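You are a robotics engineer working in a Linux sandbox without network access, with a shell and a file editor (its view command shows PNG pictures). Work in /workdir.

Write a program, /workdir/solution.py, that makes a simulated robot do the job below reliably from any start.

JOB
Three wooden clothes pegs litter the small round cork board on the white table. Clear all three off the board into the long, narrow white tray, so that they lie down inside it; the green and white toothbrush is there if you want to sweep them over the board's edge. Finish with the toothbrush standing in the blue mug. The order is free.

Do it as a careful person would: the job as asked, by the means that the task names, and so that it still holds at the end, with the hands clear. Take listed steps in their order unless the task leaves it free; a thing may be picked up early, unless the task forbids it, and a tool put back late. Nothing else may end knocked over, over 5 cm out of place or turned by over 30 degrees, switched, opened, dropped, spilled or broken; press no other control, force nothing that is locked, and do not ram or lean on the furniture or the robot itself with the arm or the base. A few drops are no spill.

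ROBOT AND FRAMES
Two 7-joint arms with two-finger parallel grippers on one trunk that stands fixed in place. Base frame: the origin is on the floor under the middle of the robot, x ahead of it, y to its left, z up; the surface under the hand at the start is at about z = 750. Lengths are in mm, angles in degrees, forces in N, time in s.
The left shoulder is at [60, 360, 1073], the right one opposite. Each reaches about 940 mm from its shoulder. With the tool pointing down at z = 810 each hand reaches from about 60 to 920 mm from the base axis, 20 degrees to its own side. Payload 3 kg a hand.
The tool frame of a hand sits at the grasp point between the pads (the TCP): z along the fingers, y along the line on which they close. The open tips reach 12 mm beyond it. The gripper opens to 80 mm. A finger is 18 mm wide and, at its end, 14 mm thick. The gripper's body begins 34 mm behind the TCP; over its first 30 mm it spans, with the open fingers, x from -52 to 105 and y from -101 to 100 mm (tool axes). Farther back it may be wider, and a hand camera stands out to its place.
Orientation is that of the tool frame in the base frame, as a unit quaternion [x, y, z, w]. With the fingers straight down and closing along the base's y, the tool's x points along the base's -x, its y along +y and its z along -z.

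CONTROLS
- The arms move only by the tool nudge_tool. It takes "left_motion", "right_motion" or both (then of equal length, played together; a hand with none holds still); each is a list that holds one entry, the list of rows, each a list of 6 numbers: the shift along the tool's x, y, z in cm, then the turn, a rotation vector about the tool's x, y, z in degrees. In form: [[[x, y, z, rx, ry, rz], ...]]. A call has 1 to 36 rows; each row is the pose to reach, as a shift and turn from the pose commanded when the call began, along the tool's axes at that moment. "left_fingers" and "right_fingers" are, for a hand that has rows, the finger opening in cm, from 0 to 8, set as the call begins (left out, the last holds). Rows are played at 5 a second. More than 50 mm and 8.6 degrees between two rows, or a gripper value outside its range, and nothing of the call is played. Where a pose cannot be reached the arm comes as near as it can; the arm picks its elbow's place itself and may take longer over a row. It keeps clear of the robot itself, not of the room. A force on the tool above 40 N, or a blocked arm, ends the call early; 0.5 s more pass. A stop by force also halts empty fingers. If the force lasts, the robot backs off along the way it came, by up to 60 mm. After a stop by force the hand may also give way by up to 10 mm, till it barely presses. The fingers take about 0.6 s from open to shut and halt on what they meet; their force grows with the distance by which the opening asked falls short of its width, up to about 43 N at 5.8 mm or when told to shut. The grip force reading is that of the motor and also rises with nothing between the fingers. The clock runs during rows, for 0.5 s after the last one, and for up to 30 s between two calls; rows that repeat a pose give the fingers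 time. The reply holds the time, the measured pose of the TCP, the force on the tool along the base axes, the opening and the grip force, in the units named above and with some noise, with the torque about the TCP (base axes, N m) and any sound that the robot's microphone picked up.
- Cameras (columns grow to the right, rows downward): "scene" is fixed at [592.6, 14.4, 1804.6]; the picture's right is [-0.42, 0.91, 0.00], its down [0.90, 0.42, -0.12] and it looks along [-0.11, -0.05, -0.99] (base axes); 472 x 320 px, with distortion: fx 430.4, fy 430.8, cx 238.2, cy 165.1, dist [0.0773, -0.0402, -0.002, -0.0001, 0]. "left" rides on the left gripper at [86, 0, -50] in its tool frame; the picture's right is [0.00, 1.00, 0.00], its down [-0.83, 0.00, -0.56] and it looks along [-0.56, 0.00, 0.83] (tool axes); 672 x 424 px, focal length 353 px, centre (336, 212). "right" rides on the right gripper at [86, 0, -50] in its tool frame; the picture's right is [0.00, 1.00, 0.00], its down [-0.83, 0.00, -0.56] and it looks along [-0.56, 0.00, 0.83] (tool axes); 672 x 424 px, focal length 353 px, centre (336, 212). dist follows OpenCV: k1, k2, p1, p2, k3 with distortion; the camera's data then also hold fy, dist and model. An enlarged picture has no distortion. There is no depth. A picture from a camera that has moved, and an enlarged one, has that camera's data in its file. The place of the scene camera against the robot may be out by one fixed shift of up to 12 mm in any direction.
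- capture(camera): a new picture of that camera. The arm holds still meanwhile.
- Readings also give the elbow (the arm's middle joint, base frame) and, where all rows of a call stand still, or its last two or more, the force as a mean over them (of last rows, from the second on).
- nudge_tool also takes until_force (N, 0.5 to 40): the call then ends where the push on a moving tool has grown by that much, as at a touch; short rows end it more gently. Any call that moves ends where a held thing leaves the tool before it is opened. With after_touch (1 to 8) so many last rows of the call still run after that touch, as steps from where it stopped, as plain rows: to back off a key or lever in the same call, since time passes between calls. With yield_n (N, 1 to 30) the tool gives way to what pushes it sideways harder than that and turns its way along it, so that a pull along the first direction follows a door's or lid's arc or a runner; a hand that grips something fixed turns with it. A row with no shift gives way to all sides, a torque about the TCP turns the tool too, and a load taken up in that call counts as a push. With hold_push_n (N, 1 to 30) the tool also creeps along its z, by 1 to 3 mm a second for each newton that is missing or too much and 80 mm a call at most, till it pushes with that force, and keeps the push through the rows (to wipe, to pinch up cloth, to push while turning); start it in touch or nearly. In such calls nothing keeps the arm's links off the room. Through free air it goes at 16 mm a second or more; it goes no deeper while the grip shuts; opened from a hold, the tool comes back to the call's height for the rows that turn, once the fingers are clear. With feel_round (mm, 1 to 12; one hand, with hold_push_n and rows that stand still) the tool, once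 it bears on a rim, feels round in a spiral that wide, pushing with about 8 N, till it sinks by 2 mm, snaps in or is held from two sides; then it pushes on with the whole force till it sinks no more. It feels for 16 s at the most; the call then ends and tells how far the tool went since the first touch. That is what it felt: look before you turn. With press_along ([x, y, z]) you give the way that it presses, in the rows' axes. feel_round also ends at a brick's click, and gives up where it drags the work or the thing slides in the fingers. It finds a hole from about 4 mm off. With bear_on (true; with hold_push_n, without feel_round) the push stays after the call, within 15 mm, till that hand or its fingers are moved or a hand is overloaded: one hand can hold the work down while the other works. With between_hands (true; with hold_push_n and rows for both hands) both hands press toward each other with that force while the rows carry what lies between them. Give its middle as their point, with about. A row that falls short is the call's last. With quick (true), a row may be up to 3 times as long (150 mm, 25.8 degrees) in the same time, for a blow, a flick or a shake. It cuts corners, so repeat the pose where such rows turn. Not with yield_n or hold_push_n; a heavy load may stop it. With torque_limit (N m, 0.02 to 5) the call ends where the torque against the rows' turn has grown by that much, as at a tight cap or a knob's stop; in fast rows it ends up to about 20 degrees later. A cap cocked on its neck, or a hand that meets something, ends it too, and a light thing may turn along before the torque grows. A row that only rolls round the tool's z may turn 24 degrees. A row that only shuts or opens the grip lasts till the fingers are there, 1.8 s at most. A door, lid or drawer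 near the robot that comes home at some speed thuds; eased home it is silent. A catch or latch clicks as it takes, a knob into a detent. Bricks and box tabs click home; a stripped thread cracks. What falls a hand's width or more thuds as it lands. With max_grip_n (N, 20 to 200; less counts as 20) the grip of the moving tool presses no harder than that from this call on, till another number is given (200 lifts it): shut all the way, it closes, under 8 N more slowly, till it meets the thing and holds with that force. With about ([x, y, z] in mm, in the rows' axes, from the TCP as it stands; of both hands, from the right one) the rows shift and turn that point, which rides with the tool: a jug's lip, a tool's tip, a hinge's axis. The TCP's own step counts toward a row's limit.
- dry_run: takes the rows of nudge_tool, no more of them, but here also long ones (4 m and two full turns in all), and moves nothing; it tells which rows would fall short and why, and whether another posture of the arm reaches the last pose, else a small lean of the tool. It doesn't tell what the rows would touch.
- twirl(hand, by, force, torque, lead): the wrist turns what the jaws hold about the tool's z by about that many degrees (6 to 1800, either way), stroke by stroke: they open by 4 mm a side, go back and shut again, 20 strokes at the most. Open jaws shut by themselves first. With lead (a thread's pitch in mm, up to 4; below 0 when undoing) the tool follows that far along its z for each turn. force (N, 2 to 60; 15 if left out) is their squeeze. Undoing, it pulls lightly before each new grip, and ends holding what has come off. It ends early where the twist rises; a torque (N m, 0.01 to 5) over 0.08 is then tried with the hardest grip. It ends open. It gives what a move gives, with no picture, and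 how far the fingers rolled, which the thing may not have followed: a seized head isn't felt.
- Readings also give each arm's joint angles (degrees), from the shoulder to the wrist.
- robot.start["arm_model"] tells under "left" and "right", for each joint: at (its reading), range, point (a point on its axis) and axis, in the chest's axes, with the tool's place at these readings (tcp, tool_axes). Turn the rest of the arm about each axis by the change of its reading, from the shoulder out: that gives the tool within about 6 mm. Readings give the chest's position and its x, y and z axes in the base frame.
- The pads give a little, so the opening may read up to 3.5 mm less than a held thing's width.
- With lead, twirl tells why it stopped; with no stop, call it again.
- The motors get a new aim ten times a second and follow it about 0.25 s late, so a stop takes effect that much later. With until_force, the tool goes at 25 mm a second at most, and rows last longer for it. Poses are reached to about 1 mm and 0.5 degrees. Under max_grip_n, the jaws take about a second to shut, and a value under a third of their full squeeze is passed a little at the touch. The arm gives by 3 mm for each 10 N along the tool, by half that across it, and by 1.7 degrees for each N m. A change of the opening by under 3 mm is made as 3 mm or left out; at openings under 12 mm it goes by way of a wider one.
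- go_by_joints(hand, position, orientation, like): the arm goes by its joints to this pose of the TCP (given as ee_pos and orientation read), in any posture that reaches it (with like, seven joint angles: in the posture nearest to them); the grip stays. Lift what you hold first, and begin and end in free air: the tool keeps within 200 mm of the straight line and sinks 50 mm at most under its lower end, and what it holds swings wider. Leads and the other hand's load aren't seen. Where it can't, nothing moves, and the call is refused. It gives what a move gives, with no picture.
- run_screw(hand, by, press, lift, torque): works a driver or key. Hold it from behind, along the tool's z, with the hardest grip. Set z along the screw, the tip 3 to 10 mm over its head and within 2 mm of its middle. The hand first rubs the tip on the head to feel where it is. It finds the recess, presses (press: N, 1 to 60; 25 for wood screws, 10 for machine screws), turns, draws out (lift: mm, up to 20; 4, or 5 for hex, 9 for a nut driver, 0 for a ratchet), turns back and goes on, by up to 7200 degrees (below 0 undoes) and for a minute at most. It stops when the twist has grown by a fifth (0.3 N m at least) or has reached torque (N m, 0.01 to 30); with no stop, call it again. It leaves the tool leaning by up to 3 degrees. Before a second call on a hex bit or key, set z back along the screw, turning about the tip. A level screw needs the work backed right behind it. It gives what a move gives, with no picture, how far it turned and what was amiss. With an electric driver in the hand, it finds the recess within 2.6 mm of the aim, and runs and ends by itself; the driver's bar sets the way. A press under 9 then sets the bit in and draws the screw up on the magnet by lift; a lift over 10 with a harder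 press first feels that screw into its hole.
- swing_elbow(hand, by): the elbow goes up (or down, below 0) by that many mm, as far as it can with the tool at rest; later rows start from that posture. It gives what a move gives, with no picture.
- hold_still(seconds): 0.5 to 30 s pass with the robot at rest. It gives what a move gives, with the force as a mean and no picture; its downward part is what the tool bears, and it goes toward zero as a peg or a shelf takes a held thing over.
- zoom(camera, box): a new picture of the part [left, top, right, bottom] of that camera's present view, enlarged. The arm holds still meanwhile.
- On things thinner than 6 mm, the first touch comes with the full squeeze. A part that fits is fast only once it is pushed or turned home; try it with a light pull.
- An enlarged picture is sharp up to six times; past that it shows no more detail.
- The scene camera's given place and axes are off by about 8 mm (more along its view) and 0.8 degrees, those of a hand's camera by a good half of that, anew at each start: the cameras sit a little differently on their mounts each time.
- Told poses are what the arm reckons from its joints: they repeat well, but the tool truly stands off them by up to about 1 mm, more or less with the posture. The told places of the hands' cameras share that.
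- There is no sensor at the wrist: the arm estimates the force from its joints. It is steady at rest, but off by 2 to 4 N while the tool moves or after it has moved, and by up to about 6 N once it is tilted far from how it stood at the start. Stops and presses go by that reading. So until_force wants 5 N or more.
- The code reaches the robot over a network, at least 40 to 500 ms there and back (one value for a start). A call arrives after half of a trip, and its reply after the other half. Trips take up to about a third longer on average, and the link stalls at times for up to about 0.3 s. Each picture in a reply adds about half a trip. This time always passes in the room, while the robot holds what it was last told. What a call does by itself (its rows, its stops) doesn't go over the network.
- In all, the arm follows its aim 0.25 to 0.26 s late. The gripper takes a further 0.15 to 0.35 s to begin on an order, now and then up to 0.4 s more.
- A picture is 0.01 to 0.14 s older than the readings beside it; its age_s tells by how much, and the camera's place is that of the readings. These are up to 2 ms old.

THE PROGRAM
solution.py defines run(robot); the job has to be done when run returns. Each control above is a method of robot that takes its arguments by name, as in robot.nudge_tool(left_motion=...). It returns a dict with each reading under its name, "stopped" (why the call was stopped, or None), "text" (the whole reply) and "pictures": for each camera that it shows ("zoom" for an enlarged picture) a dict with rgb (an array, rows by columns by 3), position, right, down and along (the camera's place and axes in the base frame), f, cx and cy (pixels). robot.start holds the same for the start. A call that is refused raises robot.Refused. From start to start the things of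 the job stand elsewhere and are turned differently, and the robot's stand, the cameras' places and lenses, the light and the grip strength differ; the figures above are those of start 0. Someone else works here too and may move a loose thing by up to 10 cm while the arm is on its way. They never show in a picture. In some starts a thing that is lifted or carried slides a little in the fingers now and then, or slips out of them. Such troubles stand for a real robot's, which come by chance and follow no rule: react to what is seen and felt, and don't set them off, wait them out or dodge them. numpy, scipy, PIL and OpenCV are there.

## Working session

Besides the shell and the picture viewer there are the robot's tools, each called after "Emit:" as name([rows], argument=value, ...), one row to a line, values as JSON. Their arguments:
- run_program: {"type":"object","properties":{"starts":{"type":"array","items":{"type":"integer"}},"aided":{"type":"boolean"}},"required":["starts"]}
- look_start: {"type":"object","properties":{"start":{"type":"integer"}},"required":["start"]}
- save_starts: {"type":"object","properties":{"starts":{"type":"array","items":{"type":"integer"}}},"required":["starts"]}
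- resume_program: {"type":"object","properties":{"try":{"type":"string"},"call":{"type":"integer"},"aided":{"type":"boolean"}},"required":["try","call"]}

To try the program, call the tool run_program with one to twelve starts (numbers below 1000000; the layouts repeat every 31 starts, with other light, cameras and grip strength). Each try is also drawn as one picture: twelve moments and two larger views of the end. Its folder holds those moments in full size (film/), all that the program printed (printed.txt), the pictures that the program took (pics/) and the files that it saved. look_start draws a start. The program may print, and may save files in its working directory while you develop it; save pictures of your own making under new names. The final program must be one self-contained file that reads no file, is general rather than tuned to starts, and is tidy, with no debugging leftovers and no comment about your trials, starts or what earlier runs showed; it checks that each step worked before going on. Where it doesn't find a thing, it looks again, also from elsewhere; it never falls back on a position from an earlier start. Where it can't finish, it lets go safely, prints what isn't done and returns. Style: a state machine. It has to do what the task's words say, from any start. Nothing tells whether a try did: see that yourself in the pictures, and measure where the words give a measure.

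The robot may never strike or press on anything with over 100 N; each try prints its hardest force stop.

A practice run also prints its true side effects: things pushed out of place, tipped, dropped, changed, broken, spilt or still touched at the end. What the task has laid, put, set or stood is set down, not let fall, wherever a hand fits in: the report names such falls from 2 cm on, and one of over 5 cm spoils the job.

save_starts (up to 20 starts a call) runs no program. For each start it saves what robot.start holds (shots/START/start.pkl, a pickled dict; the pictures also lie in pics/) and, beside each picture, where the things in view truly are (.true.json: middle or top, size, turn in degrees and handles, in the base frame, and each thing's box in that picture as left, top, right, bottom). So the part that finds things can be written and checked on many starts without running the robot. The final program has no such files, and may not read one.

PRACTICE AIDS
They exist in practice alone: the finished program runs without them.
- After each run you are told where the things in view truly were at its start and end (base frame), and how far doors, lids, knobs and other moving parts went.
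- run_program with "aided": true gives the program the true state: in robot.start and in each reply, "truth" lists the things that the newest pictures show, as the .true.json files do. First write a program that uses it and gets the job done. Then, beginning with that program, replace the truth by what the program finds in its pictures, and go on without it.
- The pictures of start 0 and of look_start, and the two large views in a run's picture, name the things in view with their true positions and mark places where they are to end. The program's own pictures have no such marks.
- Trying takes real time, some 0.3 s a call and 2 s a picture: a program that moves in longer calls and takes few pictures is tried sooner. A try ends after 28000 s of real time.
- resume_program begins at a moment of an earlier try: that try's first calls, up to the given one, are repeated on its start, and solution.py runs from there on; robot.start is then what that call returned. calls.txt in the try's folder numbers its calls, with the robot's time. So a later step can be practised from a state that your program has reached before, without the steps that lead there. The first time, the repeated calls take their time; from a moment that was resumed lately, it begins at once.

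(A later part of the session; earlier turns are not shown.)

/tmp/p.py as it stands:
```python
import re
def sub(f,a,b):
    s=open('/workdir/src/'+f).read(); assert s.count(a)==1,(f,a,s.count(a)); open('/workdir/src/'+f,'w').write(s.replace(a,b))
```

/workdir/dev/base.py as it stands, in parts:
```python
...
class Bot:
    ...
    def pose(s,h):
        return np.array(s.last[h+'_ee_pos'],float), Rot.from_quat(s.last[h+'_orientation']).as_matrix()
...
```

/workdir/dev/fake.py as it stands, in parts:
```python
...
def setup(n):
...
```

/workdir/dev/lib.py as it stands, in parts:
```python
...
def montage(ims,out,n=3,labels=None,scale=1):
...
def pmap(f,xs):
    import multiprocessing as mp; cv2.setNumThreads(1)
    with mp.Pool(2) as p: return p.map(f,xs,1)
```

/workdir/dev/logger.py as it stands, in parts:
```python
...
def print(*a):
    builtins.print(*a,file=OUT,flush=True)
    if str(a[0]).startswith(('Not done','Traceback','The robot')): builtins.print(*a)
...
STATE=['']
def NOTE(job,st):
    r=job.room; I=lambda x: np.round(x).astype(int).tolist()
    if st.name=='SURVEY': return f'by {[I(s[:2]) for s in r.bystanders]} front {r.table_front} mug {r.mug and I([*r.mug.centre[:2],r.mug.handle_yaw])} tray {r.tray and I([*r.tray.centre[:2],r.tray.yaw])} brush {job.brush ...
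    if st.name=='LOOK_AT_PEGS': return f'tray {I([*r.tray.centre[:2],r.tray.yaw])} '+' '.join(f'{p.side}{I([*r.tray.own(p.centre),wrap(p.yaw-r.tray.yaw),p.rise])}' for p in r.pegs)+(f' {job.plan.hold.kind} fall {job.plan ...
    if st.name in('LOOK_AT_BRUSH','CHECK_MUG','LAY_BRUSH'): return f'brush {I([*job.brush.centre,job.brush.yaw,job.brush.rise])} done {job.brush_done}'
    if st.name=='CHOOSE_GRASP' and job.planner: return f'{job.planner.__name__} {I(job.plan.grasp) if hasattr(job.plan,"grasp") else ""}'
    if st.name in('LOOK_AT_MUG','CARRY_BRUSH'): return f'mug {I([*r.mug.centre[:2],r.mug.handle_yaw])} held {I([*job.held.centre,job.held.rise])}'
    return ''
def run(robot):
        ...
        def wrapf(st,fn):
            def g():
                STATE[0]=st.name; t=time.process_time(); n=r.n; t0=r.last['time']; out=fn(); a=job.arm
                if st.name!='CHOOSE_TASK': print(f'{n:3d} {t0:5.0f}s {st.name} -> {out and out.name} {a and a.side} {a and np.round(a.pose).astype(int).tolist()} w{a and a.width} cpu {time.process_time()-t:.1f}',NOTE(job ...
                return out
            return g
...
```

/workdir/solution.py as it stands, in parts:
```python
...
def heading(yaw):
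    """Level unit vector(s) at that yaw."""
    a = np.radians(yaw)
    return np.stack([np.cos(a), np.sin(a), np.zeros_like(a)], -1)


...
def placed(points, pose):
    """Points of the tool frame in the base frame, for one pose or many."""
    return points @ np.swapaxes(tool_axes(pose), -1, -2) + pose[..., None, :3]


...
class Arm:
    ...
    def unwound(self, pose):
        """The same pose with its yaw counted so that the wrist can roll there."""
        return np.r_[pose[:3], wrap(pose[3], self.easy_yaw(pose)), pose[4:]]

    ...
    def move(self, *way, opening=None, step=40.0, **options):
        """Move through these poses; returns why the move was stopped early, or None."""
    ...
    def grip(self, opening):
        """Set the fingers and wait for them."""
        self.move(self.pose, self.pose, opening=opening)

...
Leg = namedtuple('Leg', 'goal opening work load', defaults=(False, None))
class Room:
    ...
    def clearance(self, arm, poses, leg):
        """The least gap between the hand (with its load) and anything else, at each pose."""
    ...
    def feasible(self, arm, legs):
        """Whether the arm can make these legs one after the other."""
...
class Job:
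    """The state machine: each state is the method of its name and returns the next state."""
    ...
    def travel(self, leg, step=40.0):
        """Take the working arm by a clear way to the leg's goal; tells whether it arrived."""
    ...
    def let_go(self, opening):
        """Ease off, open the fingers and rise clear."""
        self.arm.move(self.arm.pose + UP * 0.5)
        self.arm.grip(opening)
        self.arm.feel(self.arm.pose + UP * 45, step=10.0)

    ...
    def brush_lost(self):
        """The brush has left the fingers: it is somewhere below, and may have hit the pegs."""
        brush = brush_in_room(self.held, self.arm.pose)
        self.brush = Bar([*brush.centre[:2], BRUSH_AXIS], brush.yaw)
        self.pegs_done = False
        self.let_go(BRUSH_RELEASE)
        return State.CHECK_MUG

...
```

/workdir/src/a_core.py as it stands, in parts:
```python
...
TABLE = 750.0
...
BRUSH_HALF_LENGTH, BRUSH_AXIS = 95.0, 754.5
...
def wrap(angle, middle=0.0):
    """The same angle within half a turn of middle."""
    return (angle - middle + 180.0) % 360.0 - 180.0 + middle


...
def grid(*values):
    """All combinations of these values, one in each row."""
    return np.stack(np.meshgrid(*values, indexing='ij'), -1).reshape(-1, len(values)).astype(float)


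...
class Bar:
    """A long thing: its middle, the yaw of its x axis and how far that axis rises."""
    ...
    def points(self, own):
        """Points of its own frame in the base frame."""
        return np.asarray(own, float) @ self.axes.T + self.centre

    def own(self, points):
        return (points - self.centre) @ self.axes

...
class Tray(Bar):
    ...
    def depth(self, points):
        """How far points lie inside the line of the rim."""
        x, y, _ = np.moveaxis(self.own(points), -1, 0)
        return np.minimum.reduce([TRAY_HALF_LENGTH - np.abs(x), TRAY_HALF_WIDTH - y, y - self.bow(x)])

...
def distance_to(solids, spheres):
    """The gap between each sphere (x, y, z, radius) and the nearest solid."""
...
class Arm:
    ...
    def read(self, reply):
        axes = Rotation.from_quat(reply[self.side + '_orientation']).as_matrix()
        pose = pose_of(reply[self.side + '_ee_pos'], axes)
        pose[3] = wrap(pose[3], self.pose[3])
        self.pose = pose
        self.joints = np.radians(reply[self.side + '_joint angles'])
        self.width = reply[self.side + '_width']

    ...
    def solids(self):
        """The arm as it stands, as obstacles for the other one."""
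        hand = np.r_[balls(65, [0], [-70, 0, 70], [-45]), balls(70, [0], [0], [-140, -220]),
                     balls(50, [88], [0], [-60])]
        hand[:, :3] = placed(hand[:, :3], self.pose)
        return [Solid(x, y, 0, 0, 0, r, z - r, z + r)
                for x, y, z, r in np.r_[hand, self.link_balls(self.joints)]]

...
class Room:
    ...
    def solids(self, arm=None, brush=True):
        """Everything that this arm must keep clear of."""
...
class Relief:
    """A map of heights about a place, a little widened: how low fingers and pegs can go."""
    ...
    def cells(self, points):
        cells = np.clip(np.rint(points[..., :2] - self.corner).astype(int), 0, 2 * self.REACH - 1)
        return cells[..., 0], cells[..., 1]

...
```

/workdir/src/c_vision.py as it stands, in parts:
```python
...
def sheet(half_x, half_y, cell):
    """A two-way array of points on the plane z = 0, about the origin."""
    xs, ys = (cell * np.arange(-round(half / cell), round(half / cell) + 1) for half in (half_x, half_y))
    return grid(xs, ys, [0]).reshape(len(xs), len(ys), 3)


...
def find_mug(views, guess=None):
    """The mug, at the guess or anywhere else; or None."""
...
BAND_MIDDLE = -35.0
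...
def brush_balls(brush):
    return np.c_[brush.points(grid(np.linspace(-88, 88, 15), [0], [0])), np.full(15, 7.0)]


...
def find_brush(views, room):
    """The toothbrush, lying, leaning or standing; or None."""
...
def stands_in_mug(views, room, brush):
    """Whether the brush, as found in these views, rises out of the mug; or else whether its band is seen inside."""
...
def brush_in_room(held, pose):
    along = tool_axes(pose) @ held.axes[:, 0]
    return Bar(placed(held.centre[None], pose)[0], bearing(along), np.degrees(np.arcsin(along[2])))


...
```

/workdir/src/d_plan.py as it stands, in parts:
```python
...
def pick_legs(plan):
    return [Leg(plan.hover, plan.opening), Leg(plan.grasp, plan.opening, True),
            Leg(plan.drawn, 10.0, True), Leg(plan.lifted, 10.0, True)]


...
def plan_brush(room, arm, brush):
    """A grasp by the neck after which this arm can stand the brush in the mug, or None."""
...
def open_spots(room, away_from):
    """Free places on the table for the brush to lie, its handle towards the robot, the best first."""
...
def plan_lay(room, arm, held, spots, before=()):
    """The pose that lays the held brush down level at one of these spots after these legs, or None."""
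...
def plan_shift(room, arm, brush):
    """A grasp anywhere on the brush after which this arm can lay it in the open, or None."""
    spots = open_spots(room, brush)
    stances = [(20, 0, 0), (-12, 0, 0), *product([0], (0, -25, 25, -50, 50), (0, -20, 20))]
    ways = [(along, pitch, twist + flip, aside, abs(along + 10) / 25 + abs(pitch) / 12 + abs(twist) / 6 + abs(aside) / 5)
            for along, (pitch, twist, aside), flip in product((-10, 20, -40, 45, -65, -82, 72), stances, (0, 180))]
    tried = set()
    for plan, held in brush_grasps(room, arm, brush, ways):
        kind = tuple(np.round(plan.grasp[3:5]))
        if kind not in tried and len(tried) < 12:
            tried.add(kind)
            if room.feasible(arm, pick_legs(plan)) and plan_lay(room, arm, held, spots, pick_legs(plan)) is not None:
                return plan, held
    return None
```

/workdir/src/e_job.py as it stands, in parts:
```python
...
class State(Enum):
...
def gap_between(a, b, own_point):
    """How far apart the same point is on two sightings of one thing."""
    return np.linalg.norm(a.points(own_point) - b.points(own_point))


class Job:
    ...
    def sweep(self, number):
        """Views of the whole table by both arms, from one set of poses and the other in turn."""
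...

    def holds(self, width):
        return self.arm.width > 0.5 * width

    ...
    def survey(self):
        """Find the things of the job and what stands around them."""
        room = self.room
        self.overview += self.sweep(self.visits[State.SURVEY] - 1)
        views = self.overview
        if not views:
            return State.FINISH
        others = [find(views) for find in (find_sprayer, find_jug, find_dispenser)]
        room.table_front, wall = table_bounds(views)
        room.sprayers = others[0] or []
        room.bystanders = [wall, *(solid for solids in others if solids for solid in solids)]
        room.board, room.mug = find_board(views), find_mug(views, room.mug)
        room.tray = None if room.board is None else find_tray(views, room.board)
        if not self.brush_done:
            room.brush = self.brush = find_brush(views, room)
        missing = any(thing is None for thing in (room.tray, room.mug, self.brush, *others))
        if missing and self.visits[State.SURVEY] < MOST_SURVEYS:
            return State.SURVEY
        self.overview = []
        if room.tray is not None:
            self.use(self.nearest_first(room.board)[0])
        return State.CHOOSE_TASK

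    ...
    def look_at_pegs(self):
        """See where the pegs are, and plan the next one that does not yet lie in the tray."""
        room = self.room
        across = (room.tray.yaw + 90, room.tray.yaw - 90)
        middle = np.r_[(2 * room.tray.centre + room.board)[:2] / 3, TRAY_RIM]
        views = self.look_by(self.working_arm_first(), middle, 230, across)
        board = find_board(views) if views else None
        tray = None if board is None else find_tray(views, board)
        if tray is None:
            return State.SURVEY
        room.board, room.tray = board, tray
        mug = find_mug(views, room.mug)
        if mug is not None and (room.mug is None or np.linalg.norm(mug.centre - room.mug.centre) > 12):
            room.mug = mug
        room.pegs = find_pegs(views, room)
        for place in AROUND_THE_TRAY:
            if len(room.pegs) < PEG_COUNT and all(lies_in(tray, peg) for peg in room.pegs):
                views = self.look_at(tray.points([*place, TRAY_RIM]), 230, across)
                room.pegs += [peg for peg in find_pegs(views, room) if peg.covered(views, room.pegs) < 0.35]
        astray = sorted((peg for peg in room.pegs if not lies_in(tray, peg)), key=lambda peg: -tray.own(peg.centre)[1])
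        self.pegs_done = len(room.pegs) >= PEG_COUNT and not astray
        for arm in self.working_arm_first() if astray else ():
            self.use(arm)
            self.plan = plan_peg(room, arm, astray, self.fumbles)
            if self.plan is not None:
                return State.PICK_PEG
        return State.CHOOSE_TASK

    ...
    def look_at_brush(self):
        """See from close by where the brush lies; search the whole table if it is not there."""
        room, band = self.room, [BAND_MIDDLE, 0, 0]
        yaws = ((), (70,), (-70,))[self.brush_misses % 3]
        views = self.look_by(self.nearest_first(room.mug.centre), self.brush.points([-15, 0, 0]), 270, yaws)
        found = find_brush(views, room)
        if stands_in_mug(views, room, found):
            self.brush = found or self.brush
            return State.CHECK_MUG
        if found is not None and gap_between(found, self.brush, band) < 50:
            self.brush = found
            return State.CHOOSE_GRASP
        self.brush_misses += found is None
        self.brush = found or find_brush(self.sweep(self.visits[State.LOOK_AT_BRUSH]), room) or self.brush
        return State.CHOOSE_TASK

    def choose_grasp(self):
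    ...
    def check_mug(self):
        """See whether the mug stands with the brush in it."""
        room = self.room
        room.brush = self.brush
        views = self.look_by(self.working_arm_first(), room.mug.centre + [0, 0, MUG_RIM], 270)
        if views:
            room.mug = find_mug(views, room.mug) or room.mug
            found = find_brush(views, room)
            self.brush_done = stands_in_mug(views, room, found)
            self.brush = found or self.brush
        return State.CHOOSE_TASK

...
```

```bash
cd /workdir; cat > /tmp/p2.py <<'E'
exec(open('/tmp/p.py').read())
sub('e_job.py',"""        mug = find_mug(views, room.mug)
        if mug is not None and (room.mug is None or np.linalg.norm(mug.centre - room.mug.centre) > 12):
            room.mug = mug
        room.pegs =""","""        self.notice_mug(views)
        room.pegs =""")
sub('e_job.py',"""    def holds(self, width):""","""    def notice_mug(self, views):
        \"\"\"Take note if these views show the mug at another place.\"\"\"
        known, seen = self.room.mug, find_mug(views, self.room.mug) if views else None
        if seen is not None and (known is None or np.linalg.norm(seen.centre - known.centre) > 12):
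            self.room.mug = seen

    def notice_brush(self, views):
        \"\"\"The brush as these views show it, or None; takes note of whether it stands in the mug.\"\"\"
        self.notice_mug(views)
        found = find_brush(views, self.room)
        self.brush_done = stands_in_mug(views, self.room, found)
        return found

    def holds(self, width):""")
sub('e_job.py',"""        found = find_brush(views, room)
        if stands_in_mug(views, room, found):
            self.brush = found or self.brush
            return State.CHECK_MUG
        if found is not None and gap_between(found, self.brush, band) < 50:
            self.brush = found
            return State.CHOOSE_GRASP
        self.brush_misses += found is None
        self.brush = found or find_brush(self.sweep(self.visits[State.LOOK_AT_BRUSH]), room) or self.brush
        return State.CHOOSE_TASK
""","""        found = self.notice_brush(views)
        as_expected = found is not None and gap_between(found, self.brush, [BAND_MIDDLE, 0, 0]) < 50
        if found is None and not self.brush_done:
            self.brush_misses += 1
            found = find_brush(self.sweep(self.brush_misses), room)
        self.brush = found or self.brush
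        return State.CHOOSE_GRASP if as_expected and not self.brush_done else State.CHOOSE_TASK
""")
sub('e_job.py',"        room, band = self.room, [BAND_MIDDLE, 0, 0]\n","        room = self.room\n")
sub('e_job.py',"""        if views:
            room.mug = find_mug(views, room.mug) or room.mug
            found = find_brush(views, room)
            self.brush_done = stands_in_mug(views, room, found)
            self.brush = found or self.brush
""","""        self.brush = self.notice_brush(views) or self.brush
""")
E
python /tmp/p2.py; cd dev; cat > drops.py <<'E'
"""offline: where a dropped brush may end, is there a plan?"""
from fake import *
def rest(room,c,yaw,rng):
    """lying brush at c; None if it is in a tall thing"""
    s=np.linspace(-95,95,96); b=Bar([*c,BRUSH_AXIS],yaw); P=b.points(grid(s,[0],[0]))
    tall=[x for x in room.solids(brush=False) if not x.low]
    if distance_to(tall,np.c_[P,np.full(len(P),4)]).min()<0 or P[:,0].min()<room.table_front-40: return None
    rel=Relief(room,b.centre); h=rel.all[rel.cells(P)]
    if room.tray.depth(P).max()<-6 and (h.max()==TABLE or rng.random()<0.5): return b
    best=None
    for k in np.linspace(-0.6,0.6,121):
        z=(h-k*s).max()+k*-10
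        if best is None or z<best[0]: best=(z,k)
    z,k=best; return Bar([*c,z+10*k+4.5],yaw,np.degrees(np.arctan(k)))
def one(a):
    n,seed=a; rng=np.random.default_rng(n*1000+seed); arms,room=setup(n); b0=room.brush; room.brush=None
    room.pegs=[Bar(room.tray.points([18,y,758]),room.tray.yaw) for y in(19,3,-13)]
    while True:
        t=rng.uniform(0.4,1.1); c=(b0.centre*(1-t)+room.mug.centre*t)[:2]+rng.normal(0,60,2); brush=rest(room,c,rng.uniform(0,360),rng)
        if brush is not None and distance_to(room.solids(brush=False)[1:],brush_balls(brush)).min()<40: break
    out=f'{n} {seed} {brush.centre.round()} y{brush.yaw:.0f} r{brush.rise:.0f} mug {brush.own(room.mug.centre)[:2].round()} board {brush.own(room.board)[:2].round()} tray {brush.own(room.tray.centre)[:2].round()} '; t=time.time()
    for k in range(3):
        for a in sorted(arms,key=lambda a:np.linalg.norm(a.shoulder[:2]-room.mug.centre[:2])):
            r=plan_brush(room,a,brush)
            if r: return out+f'{a.side[0]} p{r[0].grasp[4]:.0f} o{r[0].opening:.0f} d{np.linalg.norm(r[0].drawn-r[0].grasp):.0f} OK {time.time()-t:.1f}s'
        for a in sorted(arms,key=lambda a:np.linalg.norm(a.shoulder[:2]-brush.centre[:2])):
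            r=plan_shift(room,a,brush)
            if r:
                tw=wrap(r[0].grasp[3]-brush.yaw); al=brush.own(r[0].grasp[:3]); brush=brush_in_room(r[1],plan_lay(room,a,r[1],open_spots(room,brush),pick_legs(r[0])))
                out+=f'shift {a.side[0]} at{al[:2].round()} tw{tw:.0f} p{r[0].grasp[4]:.0f} o{r[0].opening:.0f} d{np.linalg.norm(r[0].drawn-r[0].grasp):.0f}; '; break
        else: return out+f'NO SHIFT {time.time()-t:.1f}s'
    return out+'LOOP'
if __name__=='__main__':
    R=pmap(one,[(n,s) for n in range(31) for s in range(int(sys.argv[1]),int(sys.argv[2]))])
    print(len(R),'direct',sum('OK' in r and 'shift' not in r for r in R),'shift',sum('OK' in r and 'shift' in r for r in R),'twist',sum(('tw' in r and not any(k in r for k in('tw0','tw-0','tw180','tw-180'))) for r in R))
    print('\n'.join(r for r in R if 'OK' not in r))
E
time python drops.py 0 4
```

```text
124 direct 35 shift 75 twist 10
0 2 [ 617. -238.  754.] y158 r0 mug [  81. -100.] board [ 105. -297.] tray [ 125. -384.] NO SHIFT 1.9s
2 2 [ 613. -206.  754.] y49 r0 mug [25. 49.] board [186. 388.] tray [112. 339.] NO SHIFT 2.2s
6 1 [ 618. -218.  754.] y145 r0 mug [ 109. -135.] board [ 201. -459.] tray [ 194. -370.] NO SHIFT 2.0s
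7 2 [ 776. -265.  754.] y96 r0 mug [72. 73.] board [295.  45.] tray [380.  71.] NO SHIFT 2.6s
8 3 [ 738. -238.  754.] y323 r0 mug [-141.   48.] board [-282.  135.] tray [-333.  209.] NO SHIFT 7.3s
10 2 [ 581. -209.  754.] y135 r0 mug [ 26. -71.] board [ 175. -326.] tray [ 242. -267.] NO SHIFT 2.3s
11 2 [ 582. -220.  754.] y252 r0 mug [-54.  69.] board [-320.  -36.] tray [-233.  -59.] NO SHIFT 2.3s
12 1 [ 598. -284.  754.] y249 r0 mug [-69.  49.] board [-357. -246.] tray [-353. -156.] NO SHIFT 2.0s
15 2 [776. -52. 754.] y110 r0 mug [154.   7.] board [383.  35.] tray [304.  76.] NO SHIFT 6.4s
16 0 [ 578. -279.  754.] y23 r0 mug [  61. -103.] board [230. 260.] tray [211. 346.] NO SHIFT 2.0s
16 1 [ 456. -328.  754.] y29 r0 mug [ 180. -124.] board [388. 218.] tray [377. 306.] NO SHIFT 2.3s
16 2 [ 566. -275.  754.] y202 r0 mug [-73. 110.] board [-236. -256.] tray [-214. -342.] NO SHIFT 2.2s
18 1 [ 641. -297.  754.] y29 r0 mug [120.  80.] board [ 65. 457.] tray [119. 385.] NO SHIFT 1.9s
24 3 [752.  97. 754.] y191 r0 mug [36. 52.] board [ 169. -100.] tray [ 86. -67.] NO SHIFT 1.3s
real	2m40.913s
user	5m5.485s
sys	0m9.819s
```

```bash
cd /workdir; sed -i 's/stances = \[(20, 0, 0), (-12, 0, 0), \*product/stances = [(20, 0, 0), (-12, 0, 0), *product([40], (0, -25, 25), [0]), *product/' src/d_plan.py; cd dev; cat > d2.py <<'E'
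from drops import *
C=[(0,2),(2,2),(6,1),(7,2),(8,3),(10,2),(11,2),(12,1),(15,2),(16,0),(16,1),(16,2),(18,1),(24,3)]
print('\n'.join(pmap(one,C)))
ims=[]
for n,seed in C:
    rng=np.random.default_rng(n*1000+seed); arms,room=setup(n); b0=room.brush; room.brush=None
    room.pegs=[Bar(room.tray.points([18,y,758]),room.tray.yaw) for y in(19,3,-13)]
    while True:
        t=rng.uniform(0.4,1.1); c=(b0.centre*(1-t)+room.mug.centre*t)[:2]+rng.normal(0,60,2); brush=rest(room,c,rng.uniform(0,360),rng)
        if brush is not None and distance_to(room.solids(brush=False)[1:],brush_balls(brush)).min()<40: break
    room.brush=brush; P=sheet(300,300,2.0)[::-1,::-1]+[*brush.centre[:2],755]; S=np.concatenate([P,0*P[...,:1]],-1)
    im=np.full(P.shape,255.); im[distance_to([s for s in room.solids()[1:] if s.low],S)<0]=(0,160,0); im[distance_to([s for s in room.solids() if not s.low],S)<0]=(90,90,200); im[:2]=0; im[:,:2]=0; ims.append(im)
montage(ims,'m.png',5,C)
E
python d2.py
```

```text
0 2 [ 617. -238.  754.] y158 r0 mug [  81. -100.] board [ 105. -297.] tray [ 125. -384.] shift r at[73.  1.] tw25 p40 o48 d0; r p28 o38 d0 OK 2.7s
2 2 [ 613. -206.  754.] y49 r0 mug [25. 49.] board [186. 388.] tray [112. 339.] NO SHIFT 2.7s
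6 1 [ 618. -218.  754.] y145 r0 mug [ 109. -135.] board [ 201. -459.] tray [ 194. -370.] shift r at[73.  1.] tw25 p40 o48 d0; r p28 o38 d0 OK 2.6s
7 2 [ 776. -265.  754.] y96 r0 mug [72. 73.] board [295.  45.] tray [380.  71.] NO SHIFT 3.0s
8 3 [ 738. -238.  754.] y323 r0 mug [-141.   48.] board [-282.  135.] tray [-333.  209.] NO SHIFT 7.4s
10 2 [ 581. -209.  754.] y135 r0 mug [ 26. -71.] board [ 175. -326.] tray [ 242. -267.] NO SHIFT 2.6s
11 2 [ 582. -220.  754.] y252 r0 mug [-54.  69.] board [-320.  -36.] tray [-233.  -59.] NO SHIFT 2.4s
12 1 [ 598. -284.  754.] y249 r0 mug [-69.  49.] board [-357. -246.] tray [-353. -156.] NO SHIFT 2.1s
15 2 [776. -52. 754.] y110 r0 mug [154.   7.] board [383.  35.] tray [304.  76.] NO SHIFT 7.2s
16 0 [ 578. -279.  754.] y23 r0 mug [  61. -103.] board [230. 260.] tray [211. 346.] NO SHIFT 2.3s
16 1 [ 456. -328.  754.] y29 r0 mug [ 180. -124.] board [388. 218.] tray [377. 306.] NO SHIFT 3.0s
16 2 [ 566. -275.  754.] y202 r0 mug [-73. 110.] board [-236. -256.] tray [-214. -342.] NO SHIFT 2.6s
18 1 [ 641. -297.  754.] y29 r0 mug [120.  80.] board [ 65. 457.] tray [119. 385.] NO SHIFT 2.3s
24 3 [752.  97. 754.] y191 r0 mug [36. 52.] board [ 169. -100.] tray [ 86. -67.] NO SHIFT 1.4s
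```

View /workdir/view/m.png

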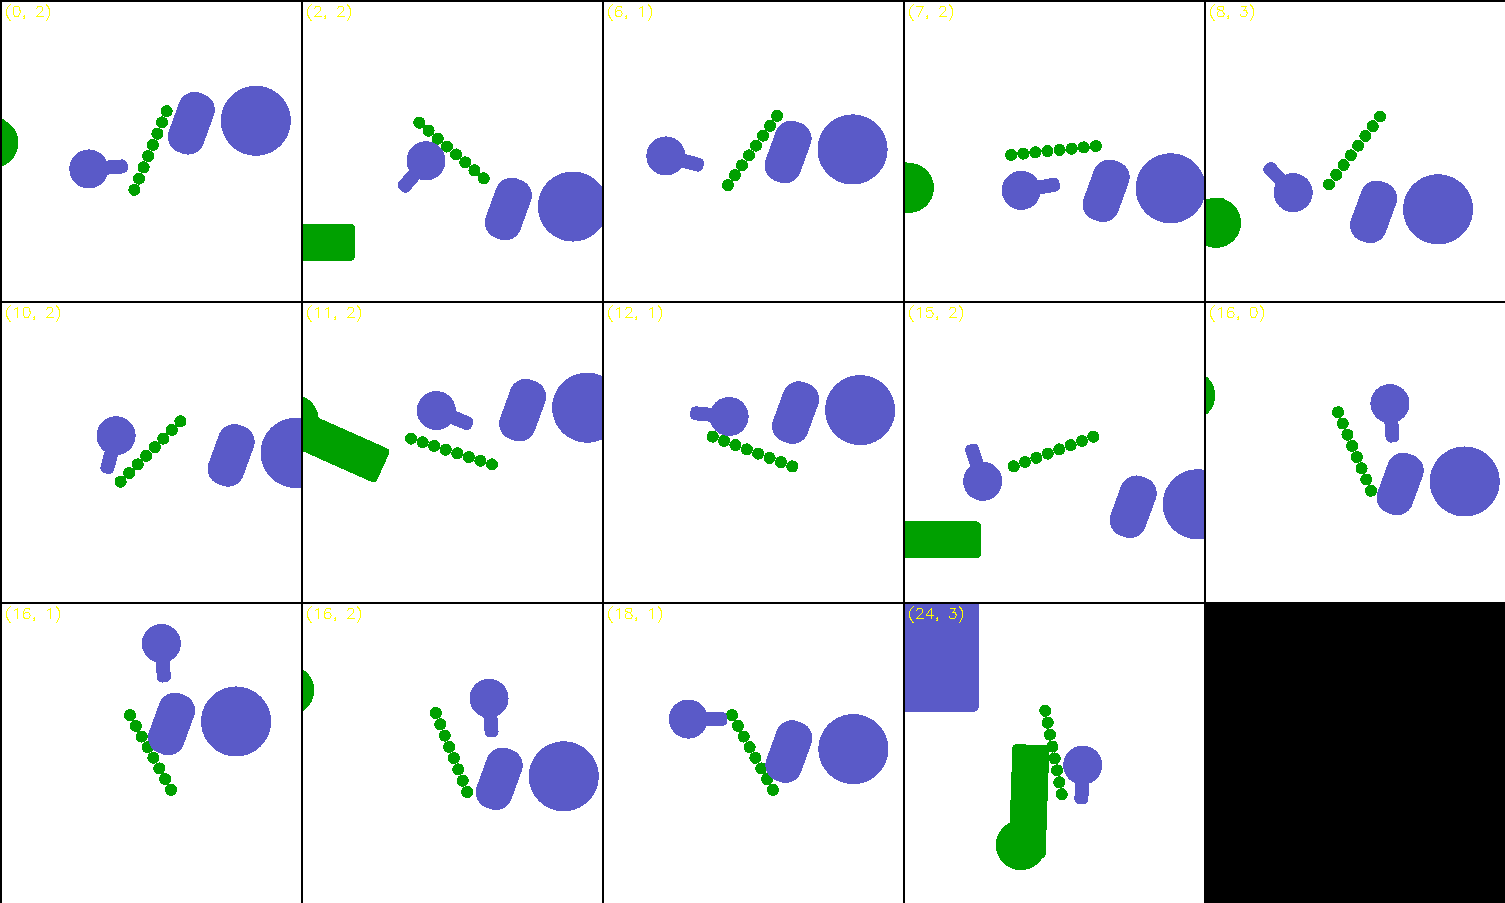

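```bash
cd /workdir/dev; cat > inject.py <<'E'

# development only: let go of things on purpose, to practise the recovery
BRUSH_DROPS, PEG_DROP = 3, 0.35
MOST_BRUSH_LOOKS, MOST_PEG_LOOKS = 30, 30
_look_at_mug, _place_peg = Job.look_at_mug, Job.place_peg
def _rng(job):
    if not hasattr(job,'rng'): job.rng=np.random.default_rng(int(job.robot.start['pictures']['left']['rgb'].sum())+SALT); job.drops=0; job.pdrops=0
    return job.rng
def look_at_mug(job):
    rng=_rng(job); arm=job.arm; r=job.room
    if job.drops>=BRUSH_DROPS: return _look_at_mug(job)
    for k in range(60):
        if k%20==0: kind=rng.choice(KINDS)
        c={'board':r.board,'tray':r.tray.points([40,0,0]),'beside':r.tray.points([rng.uniform(-150,100),rng.choice([-65,70]),0]),'mug':r.mug.centre+heading(rng.uniform(120,240))*80,'open':arm.pose[:3]+[80,0,0]}[kind][:2]+rng.normal(0,20,2)
        p=arm.unwound(np.array([*c,rng.uniform(830,940),arm.pose[3]+rng.uniform(-90,90),rng.uniform(5,25),0])); p[:2]-=(placed(job.held.centre[None],p)[0]-p[:3])[:2]
        leg=Leg(p,arm.width,False,brush_balls(job.held))
        if r.clearance(arm,p,leg)>15 and r.feasible(arm,[leg]) and job.travel(leg,25.): break
    job.drops+=1; print('  ** DROP',kind,np.round(arm.pose)); arm.grip(20.); arm.grip(0.)
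    return job.brush_lost()
def place_peg(job):
    rng=_rng(job); arm=job.arm; plan=job.plan
    if job.pdrops<3 and rng.random()<PEG_DROP:
        job.pdrops+=1; f=rng.uniform(0.1,1); arm.move(plan.lifted,plan.lifted*(1-f)+plan.over*f+np.r_[rng.normal(0,4,2),0,rng.normal(0,6),0,0],step=20.)
        print('  ** PEG DROP',round(f,2)); job.let_go(min(arm.width+8,80)); return State.CHOOSE_TASK
    return _place_peg(job)
Job.look_at_mug, Job.place_peg = look_at_mug, place_peg
KINDS=['board','tray','beside','mug']; SALT=0
E
cat > build.sh <<'E'
#!/bin/bash
cd /workdir
case $1 in
inject) cat src/*.py dev/logger.py dev/inject.py > solution.py; echo "$2" >> solution.py;;
log) cat src/*.py dev/logger.py > solution.py;;
final) cat src/*.py > solution.py;;
esac
python -m py_compile solution.py && wc -l solution.py
E
python - <<'E'
s=open('logger.py').read()
s=s.replace("""def NOTE(job,st):
""","""FIRST={}
def TNOTE(job,st):
    o=''
    if st.name in('LOOK_AT_PEGS','LOOK_AT_BRUSH','CHECK_MUG'):
        for n in('coaster','drip tray','mug','spray bottle'):
            if n in TRUTH:
                c=np.array(TRUTH[n][0]['centre']); d=np.linalg.norm(c-FIRST.get(n,c)); FIRST[n]=c
                if d>3: o+=f' <{n} moved {d:.0f} z{c[2]:.0f}>'
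    if st.name in('LOOK_AT_BRUSH','CHECK_MUG') and 'old toothbrush' in TRUTH:
        t=TRUTH['old toothbrush'][0]; o+=f" <true {np.round(job.brush.own(np.array([t['centre'],t['handles'][0]]))+[[0,0,0],[38,0,0]]).astype(int).tolist()}>"
    return o
def NOTE(job,st):
""").replace("NOTE(job,st))\n","NOTE(job,st)+TNOTE(job,st))\n").replace("""{I(job.plan.grasp) if hasattr(job.plan,"grasp") else ""}'""","""{(I(job.plan.grasp),I(job.brush.own(job.plan.grasp[:3])),round(job.plan.opening),I((job.plan.drawn-job.plan.grasp)[:2])) if hasattr(job.plan,"drawn") else ""}'""")
open('logger.py','w').write(s)
E
./build.sh inject
```

```text
1828 solution.py
```

Emit:
run_program(starts=[61,31,33,35,36,38,40,44], aided=true)

```text
start 61: the program ran to its end; ended at 501 s after 274 calls; force stops 0; side effects: dropping table6 was pushed out of place; picture: runs/012_start61/film.png
truly, at the start (base frame, mm): clothes peg middle [694.0, -72.0, 784.0], turned 84.0 degrees; drip tray middle [679.0, 16.0, 761.0], turned 85.0 degrees; clothes peg middle [638.0, -67.0, 784.0], turned 84.0 degrees; clothes peg middle [666.0, -70.0, 784.0], turned 84.0 degrees; old toothbrush middle [512.0, -58.0, 758.0], turned 172.0 degrees; mug middle [690.0, -174.0, 797.0], turned 1.0 degrees; spray bottle trigger middle [580.0, -314.0, 975.0], turned to -0.0 degrees (shut 0.0, open 20.0); spray bottle middle [615.0, -326.0, 885.0], turned -20.0 degrees; coaster middle [660.0, -71.0, 776.0], turned 84.0 degrees; dry dropping middle [711.0, 328.0, 752.0], turned -35.0 degrees; measuring jug middle [620.0, -481.0, 822.0], turned -90.0 degrees; red hot water paddle middle [854.0, 450.0, 950.0], turned to -0.0 degrees (shut 0.0, open 20.0)
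truly, at the end (base frame, mm): clothes peg middle [663.0, 36.0, 758.0], turned -94.0 degrees; drip tray middle [668.0, 30.0, 761.0], turned 85.0 degrees; clothes peg middle [651.0, 49.0, 758.0], turned 85.0 degrees; clothes peg middle [675.0, 38.0, 758.0], turned 85.0 degrees; old toothbrush middle [690.0, -182.0, 838.0], turned -27.0 degrees; mug middle [690.0, -174.0, 797.0], turned 1.0 degrees; spray bottle trigger middle [580.0, -314.0, 975.0], turned to -0.0 degrees (shut 0.0, open 20.0); spray bottle middle [615.0, -326.0, 885.0], turned -20.0 degrees; measuring jug middle [620.0, -481.0, 822.0], turned -90.0 degrees; blue cold water paddle middle [850.0, 348.0, 950.0], turned to -0.0 degrees (shut 0.0, open 20.0)
truly, parts that move: spray bottle trigger turns from 0 (shut) to 20 (open) degrees: -0 at the start, -0 to -0 on the way, -0 at the end; red hot water paddle turns from 0 (shut) to 20 (open) degrees: -0 at the start, -0 to -0 on the way, -0 at the end; blue cold water paddle turns from 0 (shut) to 20 (open) degrees: -0 at the start, -0 to -0 on the way, -0 at the end

start 31: the program ran to its end; ended at 872 s after 444 calls; force stops 0; side effects: none; picture: runs/012_start31/film.png
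truly, at the start (base frame, mm): clothes peg middle [666.0, 77.0, 784.0], turned 87.0 degrees; drip tray middle [647.0, 164.0, 761.0], turned 88.0 degrees; clothes peg middle [610.0, 79.0, 784.0], turned 87.0 degrees; clothes peg middle [638.0, 78.0, 784.0], turned 87.0 degrees; old toothbrush middle [516.0, -348.0, 758.0], turned 67.0 degrees; mug middle [581.0, -134.0, 797.0], turned -85.0 degrees; spray bottle trigger middle [636.0, -308.0, 975.0], turned to -0.0 degrees (shut 0.0, open 20.0); spray bottle middle [671.0, -320.0, 885.0], turned -20.0 degrees; coaster middle [632.0, 76.0, 776.0], turned 87.0 degrees; blue cold water paddle middle [850.0, 398.0, 950.0], turned to -0.0 degrees (shut 0.0, open 20.0); measuring jug middle [675.0, -475.0, 822.0], turned -90.0 degrees; dispenser plug middle [770.0, -575.0, 930.0], turned 180.0 degrees; red hot water paddle middle [854.0, 500.0, 950.0], turned to -0.0 degrees (shut 0.0, open 20.0)
truly, at the end (base frame, mm): clothes peg middle [653.0, 222.0, 758.0], turned 92.0 degrees; drip tray middle [655.0, 162.0, 761.0], turned 85.0 degrees; clothes peg middle [636.0, 156.0, 759.0], turned -100.0 degrees; clothes peg middle [668.0, 195.0, 758.0], turned -87.0 degrees; old toothbrush middle [586.0, -97.0, 837.0], turned 71.0 degrees; mug middle [581.0, -134.0, 797.0], turned -85.0 degrees; spray bottle trigger middle [636.0, -308.0, 975.0], turned to -0.0 degrees (shut 0.0, open 20.0); spray bottle middle [671.0, -320.0, 885.0], turned -20.0 degrees; measuring jug middle [675.0, -475.0, 822.0], turned -90.0 degrees; blue cold water paddle middle [850.0, 398.0, 950.0], turned to -0.0 degrees (shut 0.0, open 20.0); dispenser plug middle [770.0, -575.0, 930.0], turned 180.0 degrees
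truly, parts that move: spray bottle trigger turns from 0 (shut) to 20 (open) degrees: -0 at the start, -0 to -0 on the way, -0 at the end; blue cold water paddle turns from 0 (shut) to 20 (open) degrees: -0 at the start, -0 to -0 on the way, -0 at the end; red hot water paddle turns from 0 (shut) to 20 (open) degrees: -0 at the start, -0 to -0 on the way, -0 at the end

start 33: the program ran to its end; ended at 655 s after 358 calls; force stops 0; side effects: none; picture: runs/012_start33/film.png
truly, at the start (base frame, mm): clothes peg middle [407.0, 186.0, 784.0], turned -91.0 degrees; drip tray middle [430.0, 100.0, 761.0], turned -90.0 degrees; clothes peg middle [463.0, 186.0, 784.0], turned -91.0 degrees; clothes peg middle [435.0, 186.0, 784.0], turned -91.0 degrees; old toothbrush middle [399.0, -161.0, 758.0], turned -93.0 degrees; mug middle [577.0, -143.0, 797.0], turned 139.0 degrees; spray bottle trigger middle [461.0, -308.0, 975.0], turned to -0.0 degrees (shut 0.0, open 20.0); spray bottle middle [496.0, -320.0, 885.0], turned -20.0 degrees; blue cold water paddle middle [850.0, 398.0, 950.0], turned to -0.0 degrees (shut 0.0, open 20.0); measuring jug middle [501.0, -475.0, 822.0], turned -90.0 degrees; red hot water paddle middle [854.0, 500.0, 950.0], turned to -0.0 degrees (shut 0.0, open 20.0); coaster middle [441.0, 188.0, 776.0], turned -91.0 degrees
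truly, at the end (base frame, mm): clothes peg middle [415.0, 112.0, 758.0], turned -94.0 degrees; drip tray middle [429.0, 99.0, 761.0], turned -90.0 degrees; clothes peg middle [447.0, 81.0, 758.0], turned -90.0 degrees; clothes peg middle [431.0, 77.0, 758.0], turned -88.0 degrees; old toothbrush middle [576.0, -142.0, 838.0], turned 135.0 degrees; mug middle [578.0, -143.0, 797.0], turned 139.0 degrees; spray bottle trigger middle [461.0, -308.0, 975.0], turned to -0.0 degrees (shut 0.0, open 20.0); spray bottle middle [496.0, -320.0, 885.0], turned -20.0 degrees; measuring jug middle [501.0, -475.0, 822.0], turned -90.0 degrees; coaster middle [440.0, 190.0, 776.0], turned -91.0 degrees; dispenser plug middle [770.0, -575.0, 930.0], turned 180.0 degrees
truly, parts that move: spray bottle trigger turns from 0 (shut) to 20 (open) degrees: -0 at the start, -0 to -0 on the way, -0 at the end; blue cold water paddle turns from 0 (shut) to 20 (open) degrees: -0 at the start, -0 to -0 on the way, -0 at the end; red hot water paddle turns from 0 (shut) to 20 (open) degrees: -0 at the start, -0 to -0 on the way, -0 at the end

start 35: the program ran to its end; ended at 705 s after 410 calls; force stops 0; side effects: none; picture: runs/012_start35/film.png
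truly, at the start (base frame, mm): clothes peg middle [562.0, -49.0, 784.0], turned 27.0 degrees; drip tray middle [628.0, 12.0, 761.0], turned 28.0 degrees; clothes peg middle [536.0, 0.0, 784.0], turned 27.0 degrees; clothes peg middle [549.0, -24.0, 784.0], turned 27.0 degrees; old toothbrush middle [472.0, -400.0, 758.0], turned 45.0 degrees; mug middle [599.0, -208.0, 797.0], turned -25.0 degrees; spray bottle trigger middle [610.0, -408.0, 975.0], turned to -0.0 degrees (shut 0.0, open 20.0); blue cold water paddle middle [850.0, 298.0, 950.0], turned to -0.0 degrees (shut 0.0, open 20.0); spray bottle middle [645.0, -420.0, 885.0], turned -20.0 degrees; coaster middle [544.0, -20.0, 776.0], turned 27.0 degrees; red hot water paddle middle [854.0, 400.0, 950.0], turned to -0.0 degrees (shut 0.0, open 20.0); measuring jug middle [649.0, -575.0, 822.0], turned -90.0 degrees
truly, at the end (base frame, mm): clothes peg middle [646.0, 8.0, 758.0], turned 29.0 degrees; drip tray middle [629.0, 12.0, 761.0], turned 28.0 degrees; clothes peg middle [636.0, 37.0, 758.0], turned 28.0 degrees; clothes peg middle [644.0, 23.0, 758.0], turned 29.0 degrees; old toothbrush middle [522.0, -118.0, 758.0], turned -23.0 degrees; mug middle [599.0, -208.0, 797.0], turned -25.0 degrees; spray bottle trigger middle [610.0, -408.0, 975.0], turned to -0.0 degrees (shut 0.0, open 20.0); spray bottle middle [645.0, -420.0, 885.0], turned -20.0 degrees; blue cold water paddle middle [850.0, 298.0, 950.0], turned to -0.0 degrees (shut 0.0, open 20.0); red hot water paddle middle [854.0, 400.0, 950.0], turned to -0.0 degrees (shut 0.0, open 20.0)
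truly, parts that move: spray bottle trigger turns from 0 (shut) to 20 (open) degrees: -0 at the start, -0 to -0 on the way, -0 at the end; blue cold water paddle turns from 0 (shut) to 20 (open) degrees: -0 at the start, -0 to -0 on the way, -0 at the end; red hot water paddle turns from 0 (shut) to 20 (open) degrees: -0 at the start, -0 to -0 on the way, -0 at the end
Not done: the toothbrush was not seen standing in the mug.

start 36: the program ran to its end; ended at 1267 s after 637 calls; force stops 0; side effects: none; picture: runs/012_start36/film.png
truly, at the start (base frame, mm): clothes peg middle [655.0, 87.0, 784.0], turned 173.0 degrees; drip tray middle [566.0, 73.0, 761.0], turned 174.0 degrees; clothes peg middle [648.0, 31.0, 784.0], turned 173.0 degrees; clothes peg middle [651.0, 59.0, 784.0], turned 173.0 degrees; old toothbrush middle [332.0, -184.0, 758.0], turned -101.0 degrees; mug middle [673.0, -164.0, 797.0], turned 125.0 degrees; spray bottle middle [517.0, -370.0, 885.0], turned -20.0 degrees; measuring jug middle [521.0, -525.0, 822.0], turned -90.0 degrees; blue cold water paddle middle [850.0, 348.0, 950.0], turned to -0.0 degrees (shut 0.0, open 20.0); coaster middle [653.0, 53.0, 776.0], turned 173.0 degrees
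truly, at the end (base frame, mm): clothes peg middle [588.0, 82.0, 758.0], turned 171.0 degrees; drip tray middle [572.0, 65.0, 761.0], turned 177.0 degrees; clothes peg middle [552.0, 46.0, 758.0], turned 175.0 degrees; clothes peg middle [508.0, 63.0, 758.0], turned -2.0 degrees; old toothbrush middle [737.0, 76.0, 757.0], turned -66.0 degrees; mug middle [673.0, -164.0, 797.0], turned 125.0 degrees; spray bottle trigger middle [482.0, -358.0, 975.0], turned to -0.0 degrees (shut 0.0, open 20.0); spray bottle middle [517.0, -370.0, 885.0], turned -20.0 degrees; measuring jug middle [521.0, -525.0, 822.0], turned -90.0 degrees
truly, parts that move: blue cold water paddle turns from 0 (shut) to 20 (open) degrees: -0 at the start, -0 to -0 on the way, -0 at the end; red hot water paddle turns from 0 (shut) to 20 (open) degrees: -0 at the start, -0 to -0 on the way, -0 at the end; spray bottle trigger turns from 0 (shut) to 20 (open) degrees: -0 at the start, -0 to -0 on the way, -0 at the end
Not done: the toothbrush was not seen standing in the mug.

start 38: the program ran to its end; ended at 571 s after 273 calls; force stops 0; side effects: none; picture: runs/012_start38/film.png
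truly, at the start (base frame, mm): clothes peg middle [729.0, 42.0, 784.0], turned 119.0 degrees; drip tray middle [666.0, 106.0, 761.0], turned 120.0 degrees; clothes peg middle [680.0, 15.0, 784.0], turned 119.0 degrees; clothes peg middle [705.0, 28.0, 784.0], turned 119.0 degrees; old toothbrush middle [470.0, -299.0, 758.0], turned 132.0 degrees; mug middle [699.0, -219.0, 797.0], turned -80.0 degrees; spray bottle trigger middle [660.0, -358.0, 975.0], turned to -0.0 degrees (shut 0.0, open 20.0); spray bottle middle [695.0, -370.0, 885.0], turned -20.0 degrees; measuring jug middle [700.0, -525.0, 822.0], turned -90.0 degrees; blue cold water paddle middle [850.0, 348.0, 950.0], turned to -0.0 degrees (shut 0.0, open 20.0); dispenser plug middle [770.0, -625.0, 930.0], turned 180.0 degrees; red hot water paddle middle [854.0, 451.0, 950.0], turned to -0.0 degrees (shut 0.0, open 20.0); coaster middle [701.0, 23.0, 776.0], turned 119.0 degrees
truly, at the end (base frame, mm): clothes peg middle [653.0, 155.0, 758.0], turned 136.0 degrees; drip tray middle [666.0, 106.0, 761.0], turned 120.0 degrees; clothes peg middle [677.0, 108.0, 759.0], turned 128.0 degrees; clothes peg middle [641.0, 112.0, 758.0], turned 121.0 degrees; old toothbrush middle [714.0, -211.0, 837.0], turned -27.0 degrees; mug middle [699.0, -219.0, 797.0], turned -80.0 degrees; spray bottle trigger middle [660.0, -358.0, 975.0], turned to -0.0 degrees (shut 0.0, open 20.0); spray bottle middle [695.0, -370.0, 885.0], turned -20.0 degrees
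truly, parts that move: spray bottle trigger turns from 0 (shut) to 20 (open) degrees: -0 at the start, -0 to -0 on the way, -0 at the end; blue cold water paddle turns from 0 (shut) to 20 (open) degrees: -0 at the start, -0 to -0 on the way, -0 at the end; red hot water paddle turns from 0 (shut) to 20 (open) degrees: -0 at the start, -0 to -0 on the way, -0 at the end

start 40: the program ran to its end; ended at 505 s after 266 calls; force stops 1, the hardest at 40 N; side effects: none; picture: runs/012_start40/film.png
truly, at the start (base frame, mm): clothes peg middle [587.0, 103.0, 784.0], turned -130.0 degrees; drip tray middle [550.0, 22.0, 761.0], turned -129.0 degrees; clothes peg middle [630.0, 68.0, 784.0], turned -130.0 degrees; clothes peg middle [608.0, 85.0, 784.0], turned -130.0 degrees; old toothbrush middle [374.0, -208.0, 758.0], turned 172.0 degrees; mug middle [629.0, -198.0, 797.0], turned 115.0 degrees; spray bottle trigger middle [452.0, -408.0, 975.0], turned to -0.0 degrees (shut 0.0, open 20.0); spray bottle middle [487.0, -420.0, 885.0], turned -20.0 degrees; blue cold water paddle middle [850.0, 298.0, 950.0], turned to -0.0 degrees (shut 0.0, open 20.0); coaster middle [614.0, 83.0, 776.0], turned -130.0 degrees; measuring jug middle [492.0, -575.0, 822.0], turned -90.0 degrees; red hot water paddle middle [854.0, 400.0, 950.0], turned to -0.0 degrees (shut 0.0, open 20.0)
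truly, at the end (base frame, mm): clothes peg middle [543.0, 28.0, 758.0], turned -130.0 degrees; drip tray middle [550.0, 22.0, 761.0], turned -129.0 degrees; clothes peg middle [552.0, -5.0, 758.0], turned -129.0 degrees; clothes peg middle [544.0, 7.0, 758.0], turned -131.0 degrees; old toothbrush middle [644.0, -187.0, 849.0], turned 76.0 degrees; mug middle [629.0, -198.0, 797.0], turned 115.0 degrees; spray bottle trigger middle [452.0, -408.0, 975.0], turned to -0.0 degrees (shut 0.0, open 20.0); spray bottle middle [487.0, -420.0, 885.0], turned -20.0 degrees; measuring jug middle [492.0, -575.0, 822.0], turned -90.0 degrees; blue cold water paddle middle [850.0, 298.0, 950.0], turned to -0.0 degrees (shut 0.0, open 20.0)
truly, parts that move: spray bottle trigger turns from 0 (shut) to 20 (open) degrees: -0 at the start, -0 to -0 on the way, -0 at the end; blue cold water paddle turns from 0 (shut) to 20 (open) degrees: -0 at the start, -0 to -0 on the way, -0 at the end; red hot water paddle turns from 0 (shut) to 20 (open) degrees: -0 at the start, -0 to -0 on the way, -0 at the end

start 44: the program ran to its end; ended at 453 s after 274 calls; force stops 0; side effects: none; picture: runs/012_start44/film.png
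truly, at the start (base frame, mm): clothes peg middle [556.0, -86.0, 784.0], turned 30.0 degrees; drip tray middle [619.0, -22.0, 761.0], turned 31.0 degrees; clothes peg middle [528.0, -37.0, 784.0], turned 30.0 degrees; clothes peg middle [542.0, -62.0, 784.0], turned 30.0 degrees; old toothbrush middle [423.0, -339.0, 758.0], turned 137.0 degrees; mug middle [566.0, -188.0, 797.0], turned -157.0 degrees; spray bottle trigger middle [580.0, -370.0, 975.0], turned to -0.0 degrees (shut 0.0, open 20.0); spray bottle middle [615.0, -382.0, 885.0], turned -20.0 degrees; blue cold water paddle middle [850.0, 298.0, 950.0], turned to -0.0 degrees (shut 0.0, open 20.0); measuring jug middle [620.0, -537.0, 822.0], turned -90.0 degrees; red hot water paddle middle [854.0, 401.0, 950.0], turned to -0.0 degrees (shut 0.0, open 20.0); coaster middle [537.0, -58.0, 776.0], turned 30.0 degrees; dry dropping middle [711.0, 278.0, 752.0], turned -35.0 degrees; dispenser plug middle [770.0, -675.0, 930.0], turned 180.0 degrees; water dispenser middle [990.0, 347.0, 942.0], turned -92.0 degrees
truly, at the end (base frame, mm): clothes peg middle [607.0, -34.0, 758.0], turned 30.0 degrees; drip tray middle [606.0, -19.0, 761.0], turned 32.0 degrees; clothes peg middle [612.0, 7.0, 758.0], turned 32.0 degrees; clothes peg middle [652.0, 16.0, 758.0], turned 37.0 degrees; old toothbrush middle [556.0, -173.0, 833.0], turned 165.0 degrees; mug middle [566.0, -188.0, 797.0], turned -157.0 degrees; spray bottle trigger middle [580.0, -370.0, 975.0], turned to -0.0 degrees (shut 0.0, open 20.0); spray bottle middle [615.0, -382.0, 885.0], turned -20.0 degrees; measuring jug middle [620.0, -537.0, 822.0], turned -90.0 degrees
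truly, parts that move: spray bottle trigger turns from 0 (shut) to 20 (open) degrees: -0 at the start, -0 to -0 on the way, -0 at the end; blue cold water paddle turns from 0 (shut) to 20 (open) degrees: -0 at the start, -0 to -0 on the way, -0 at the end; red hot water paddle turns from 0 (shut) to 20 (open) degrees: -0 at the start, -0 to -0 on the way, -0 at the end
```

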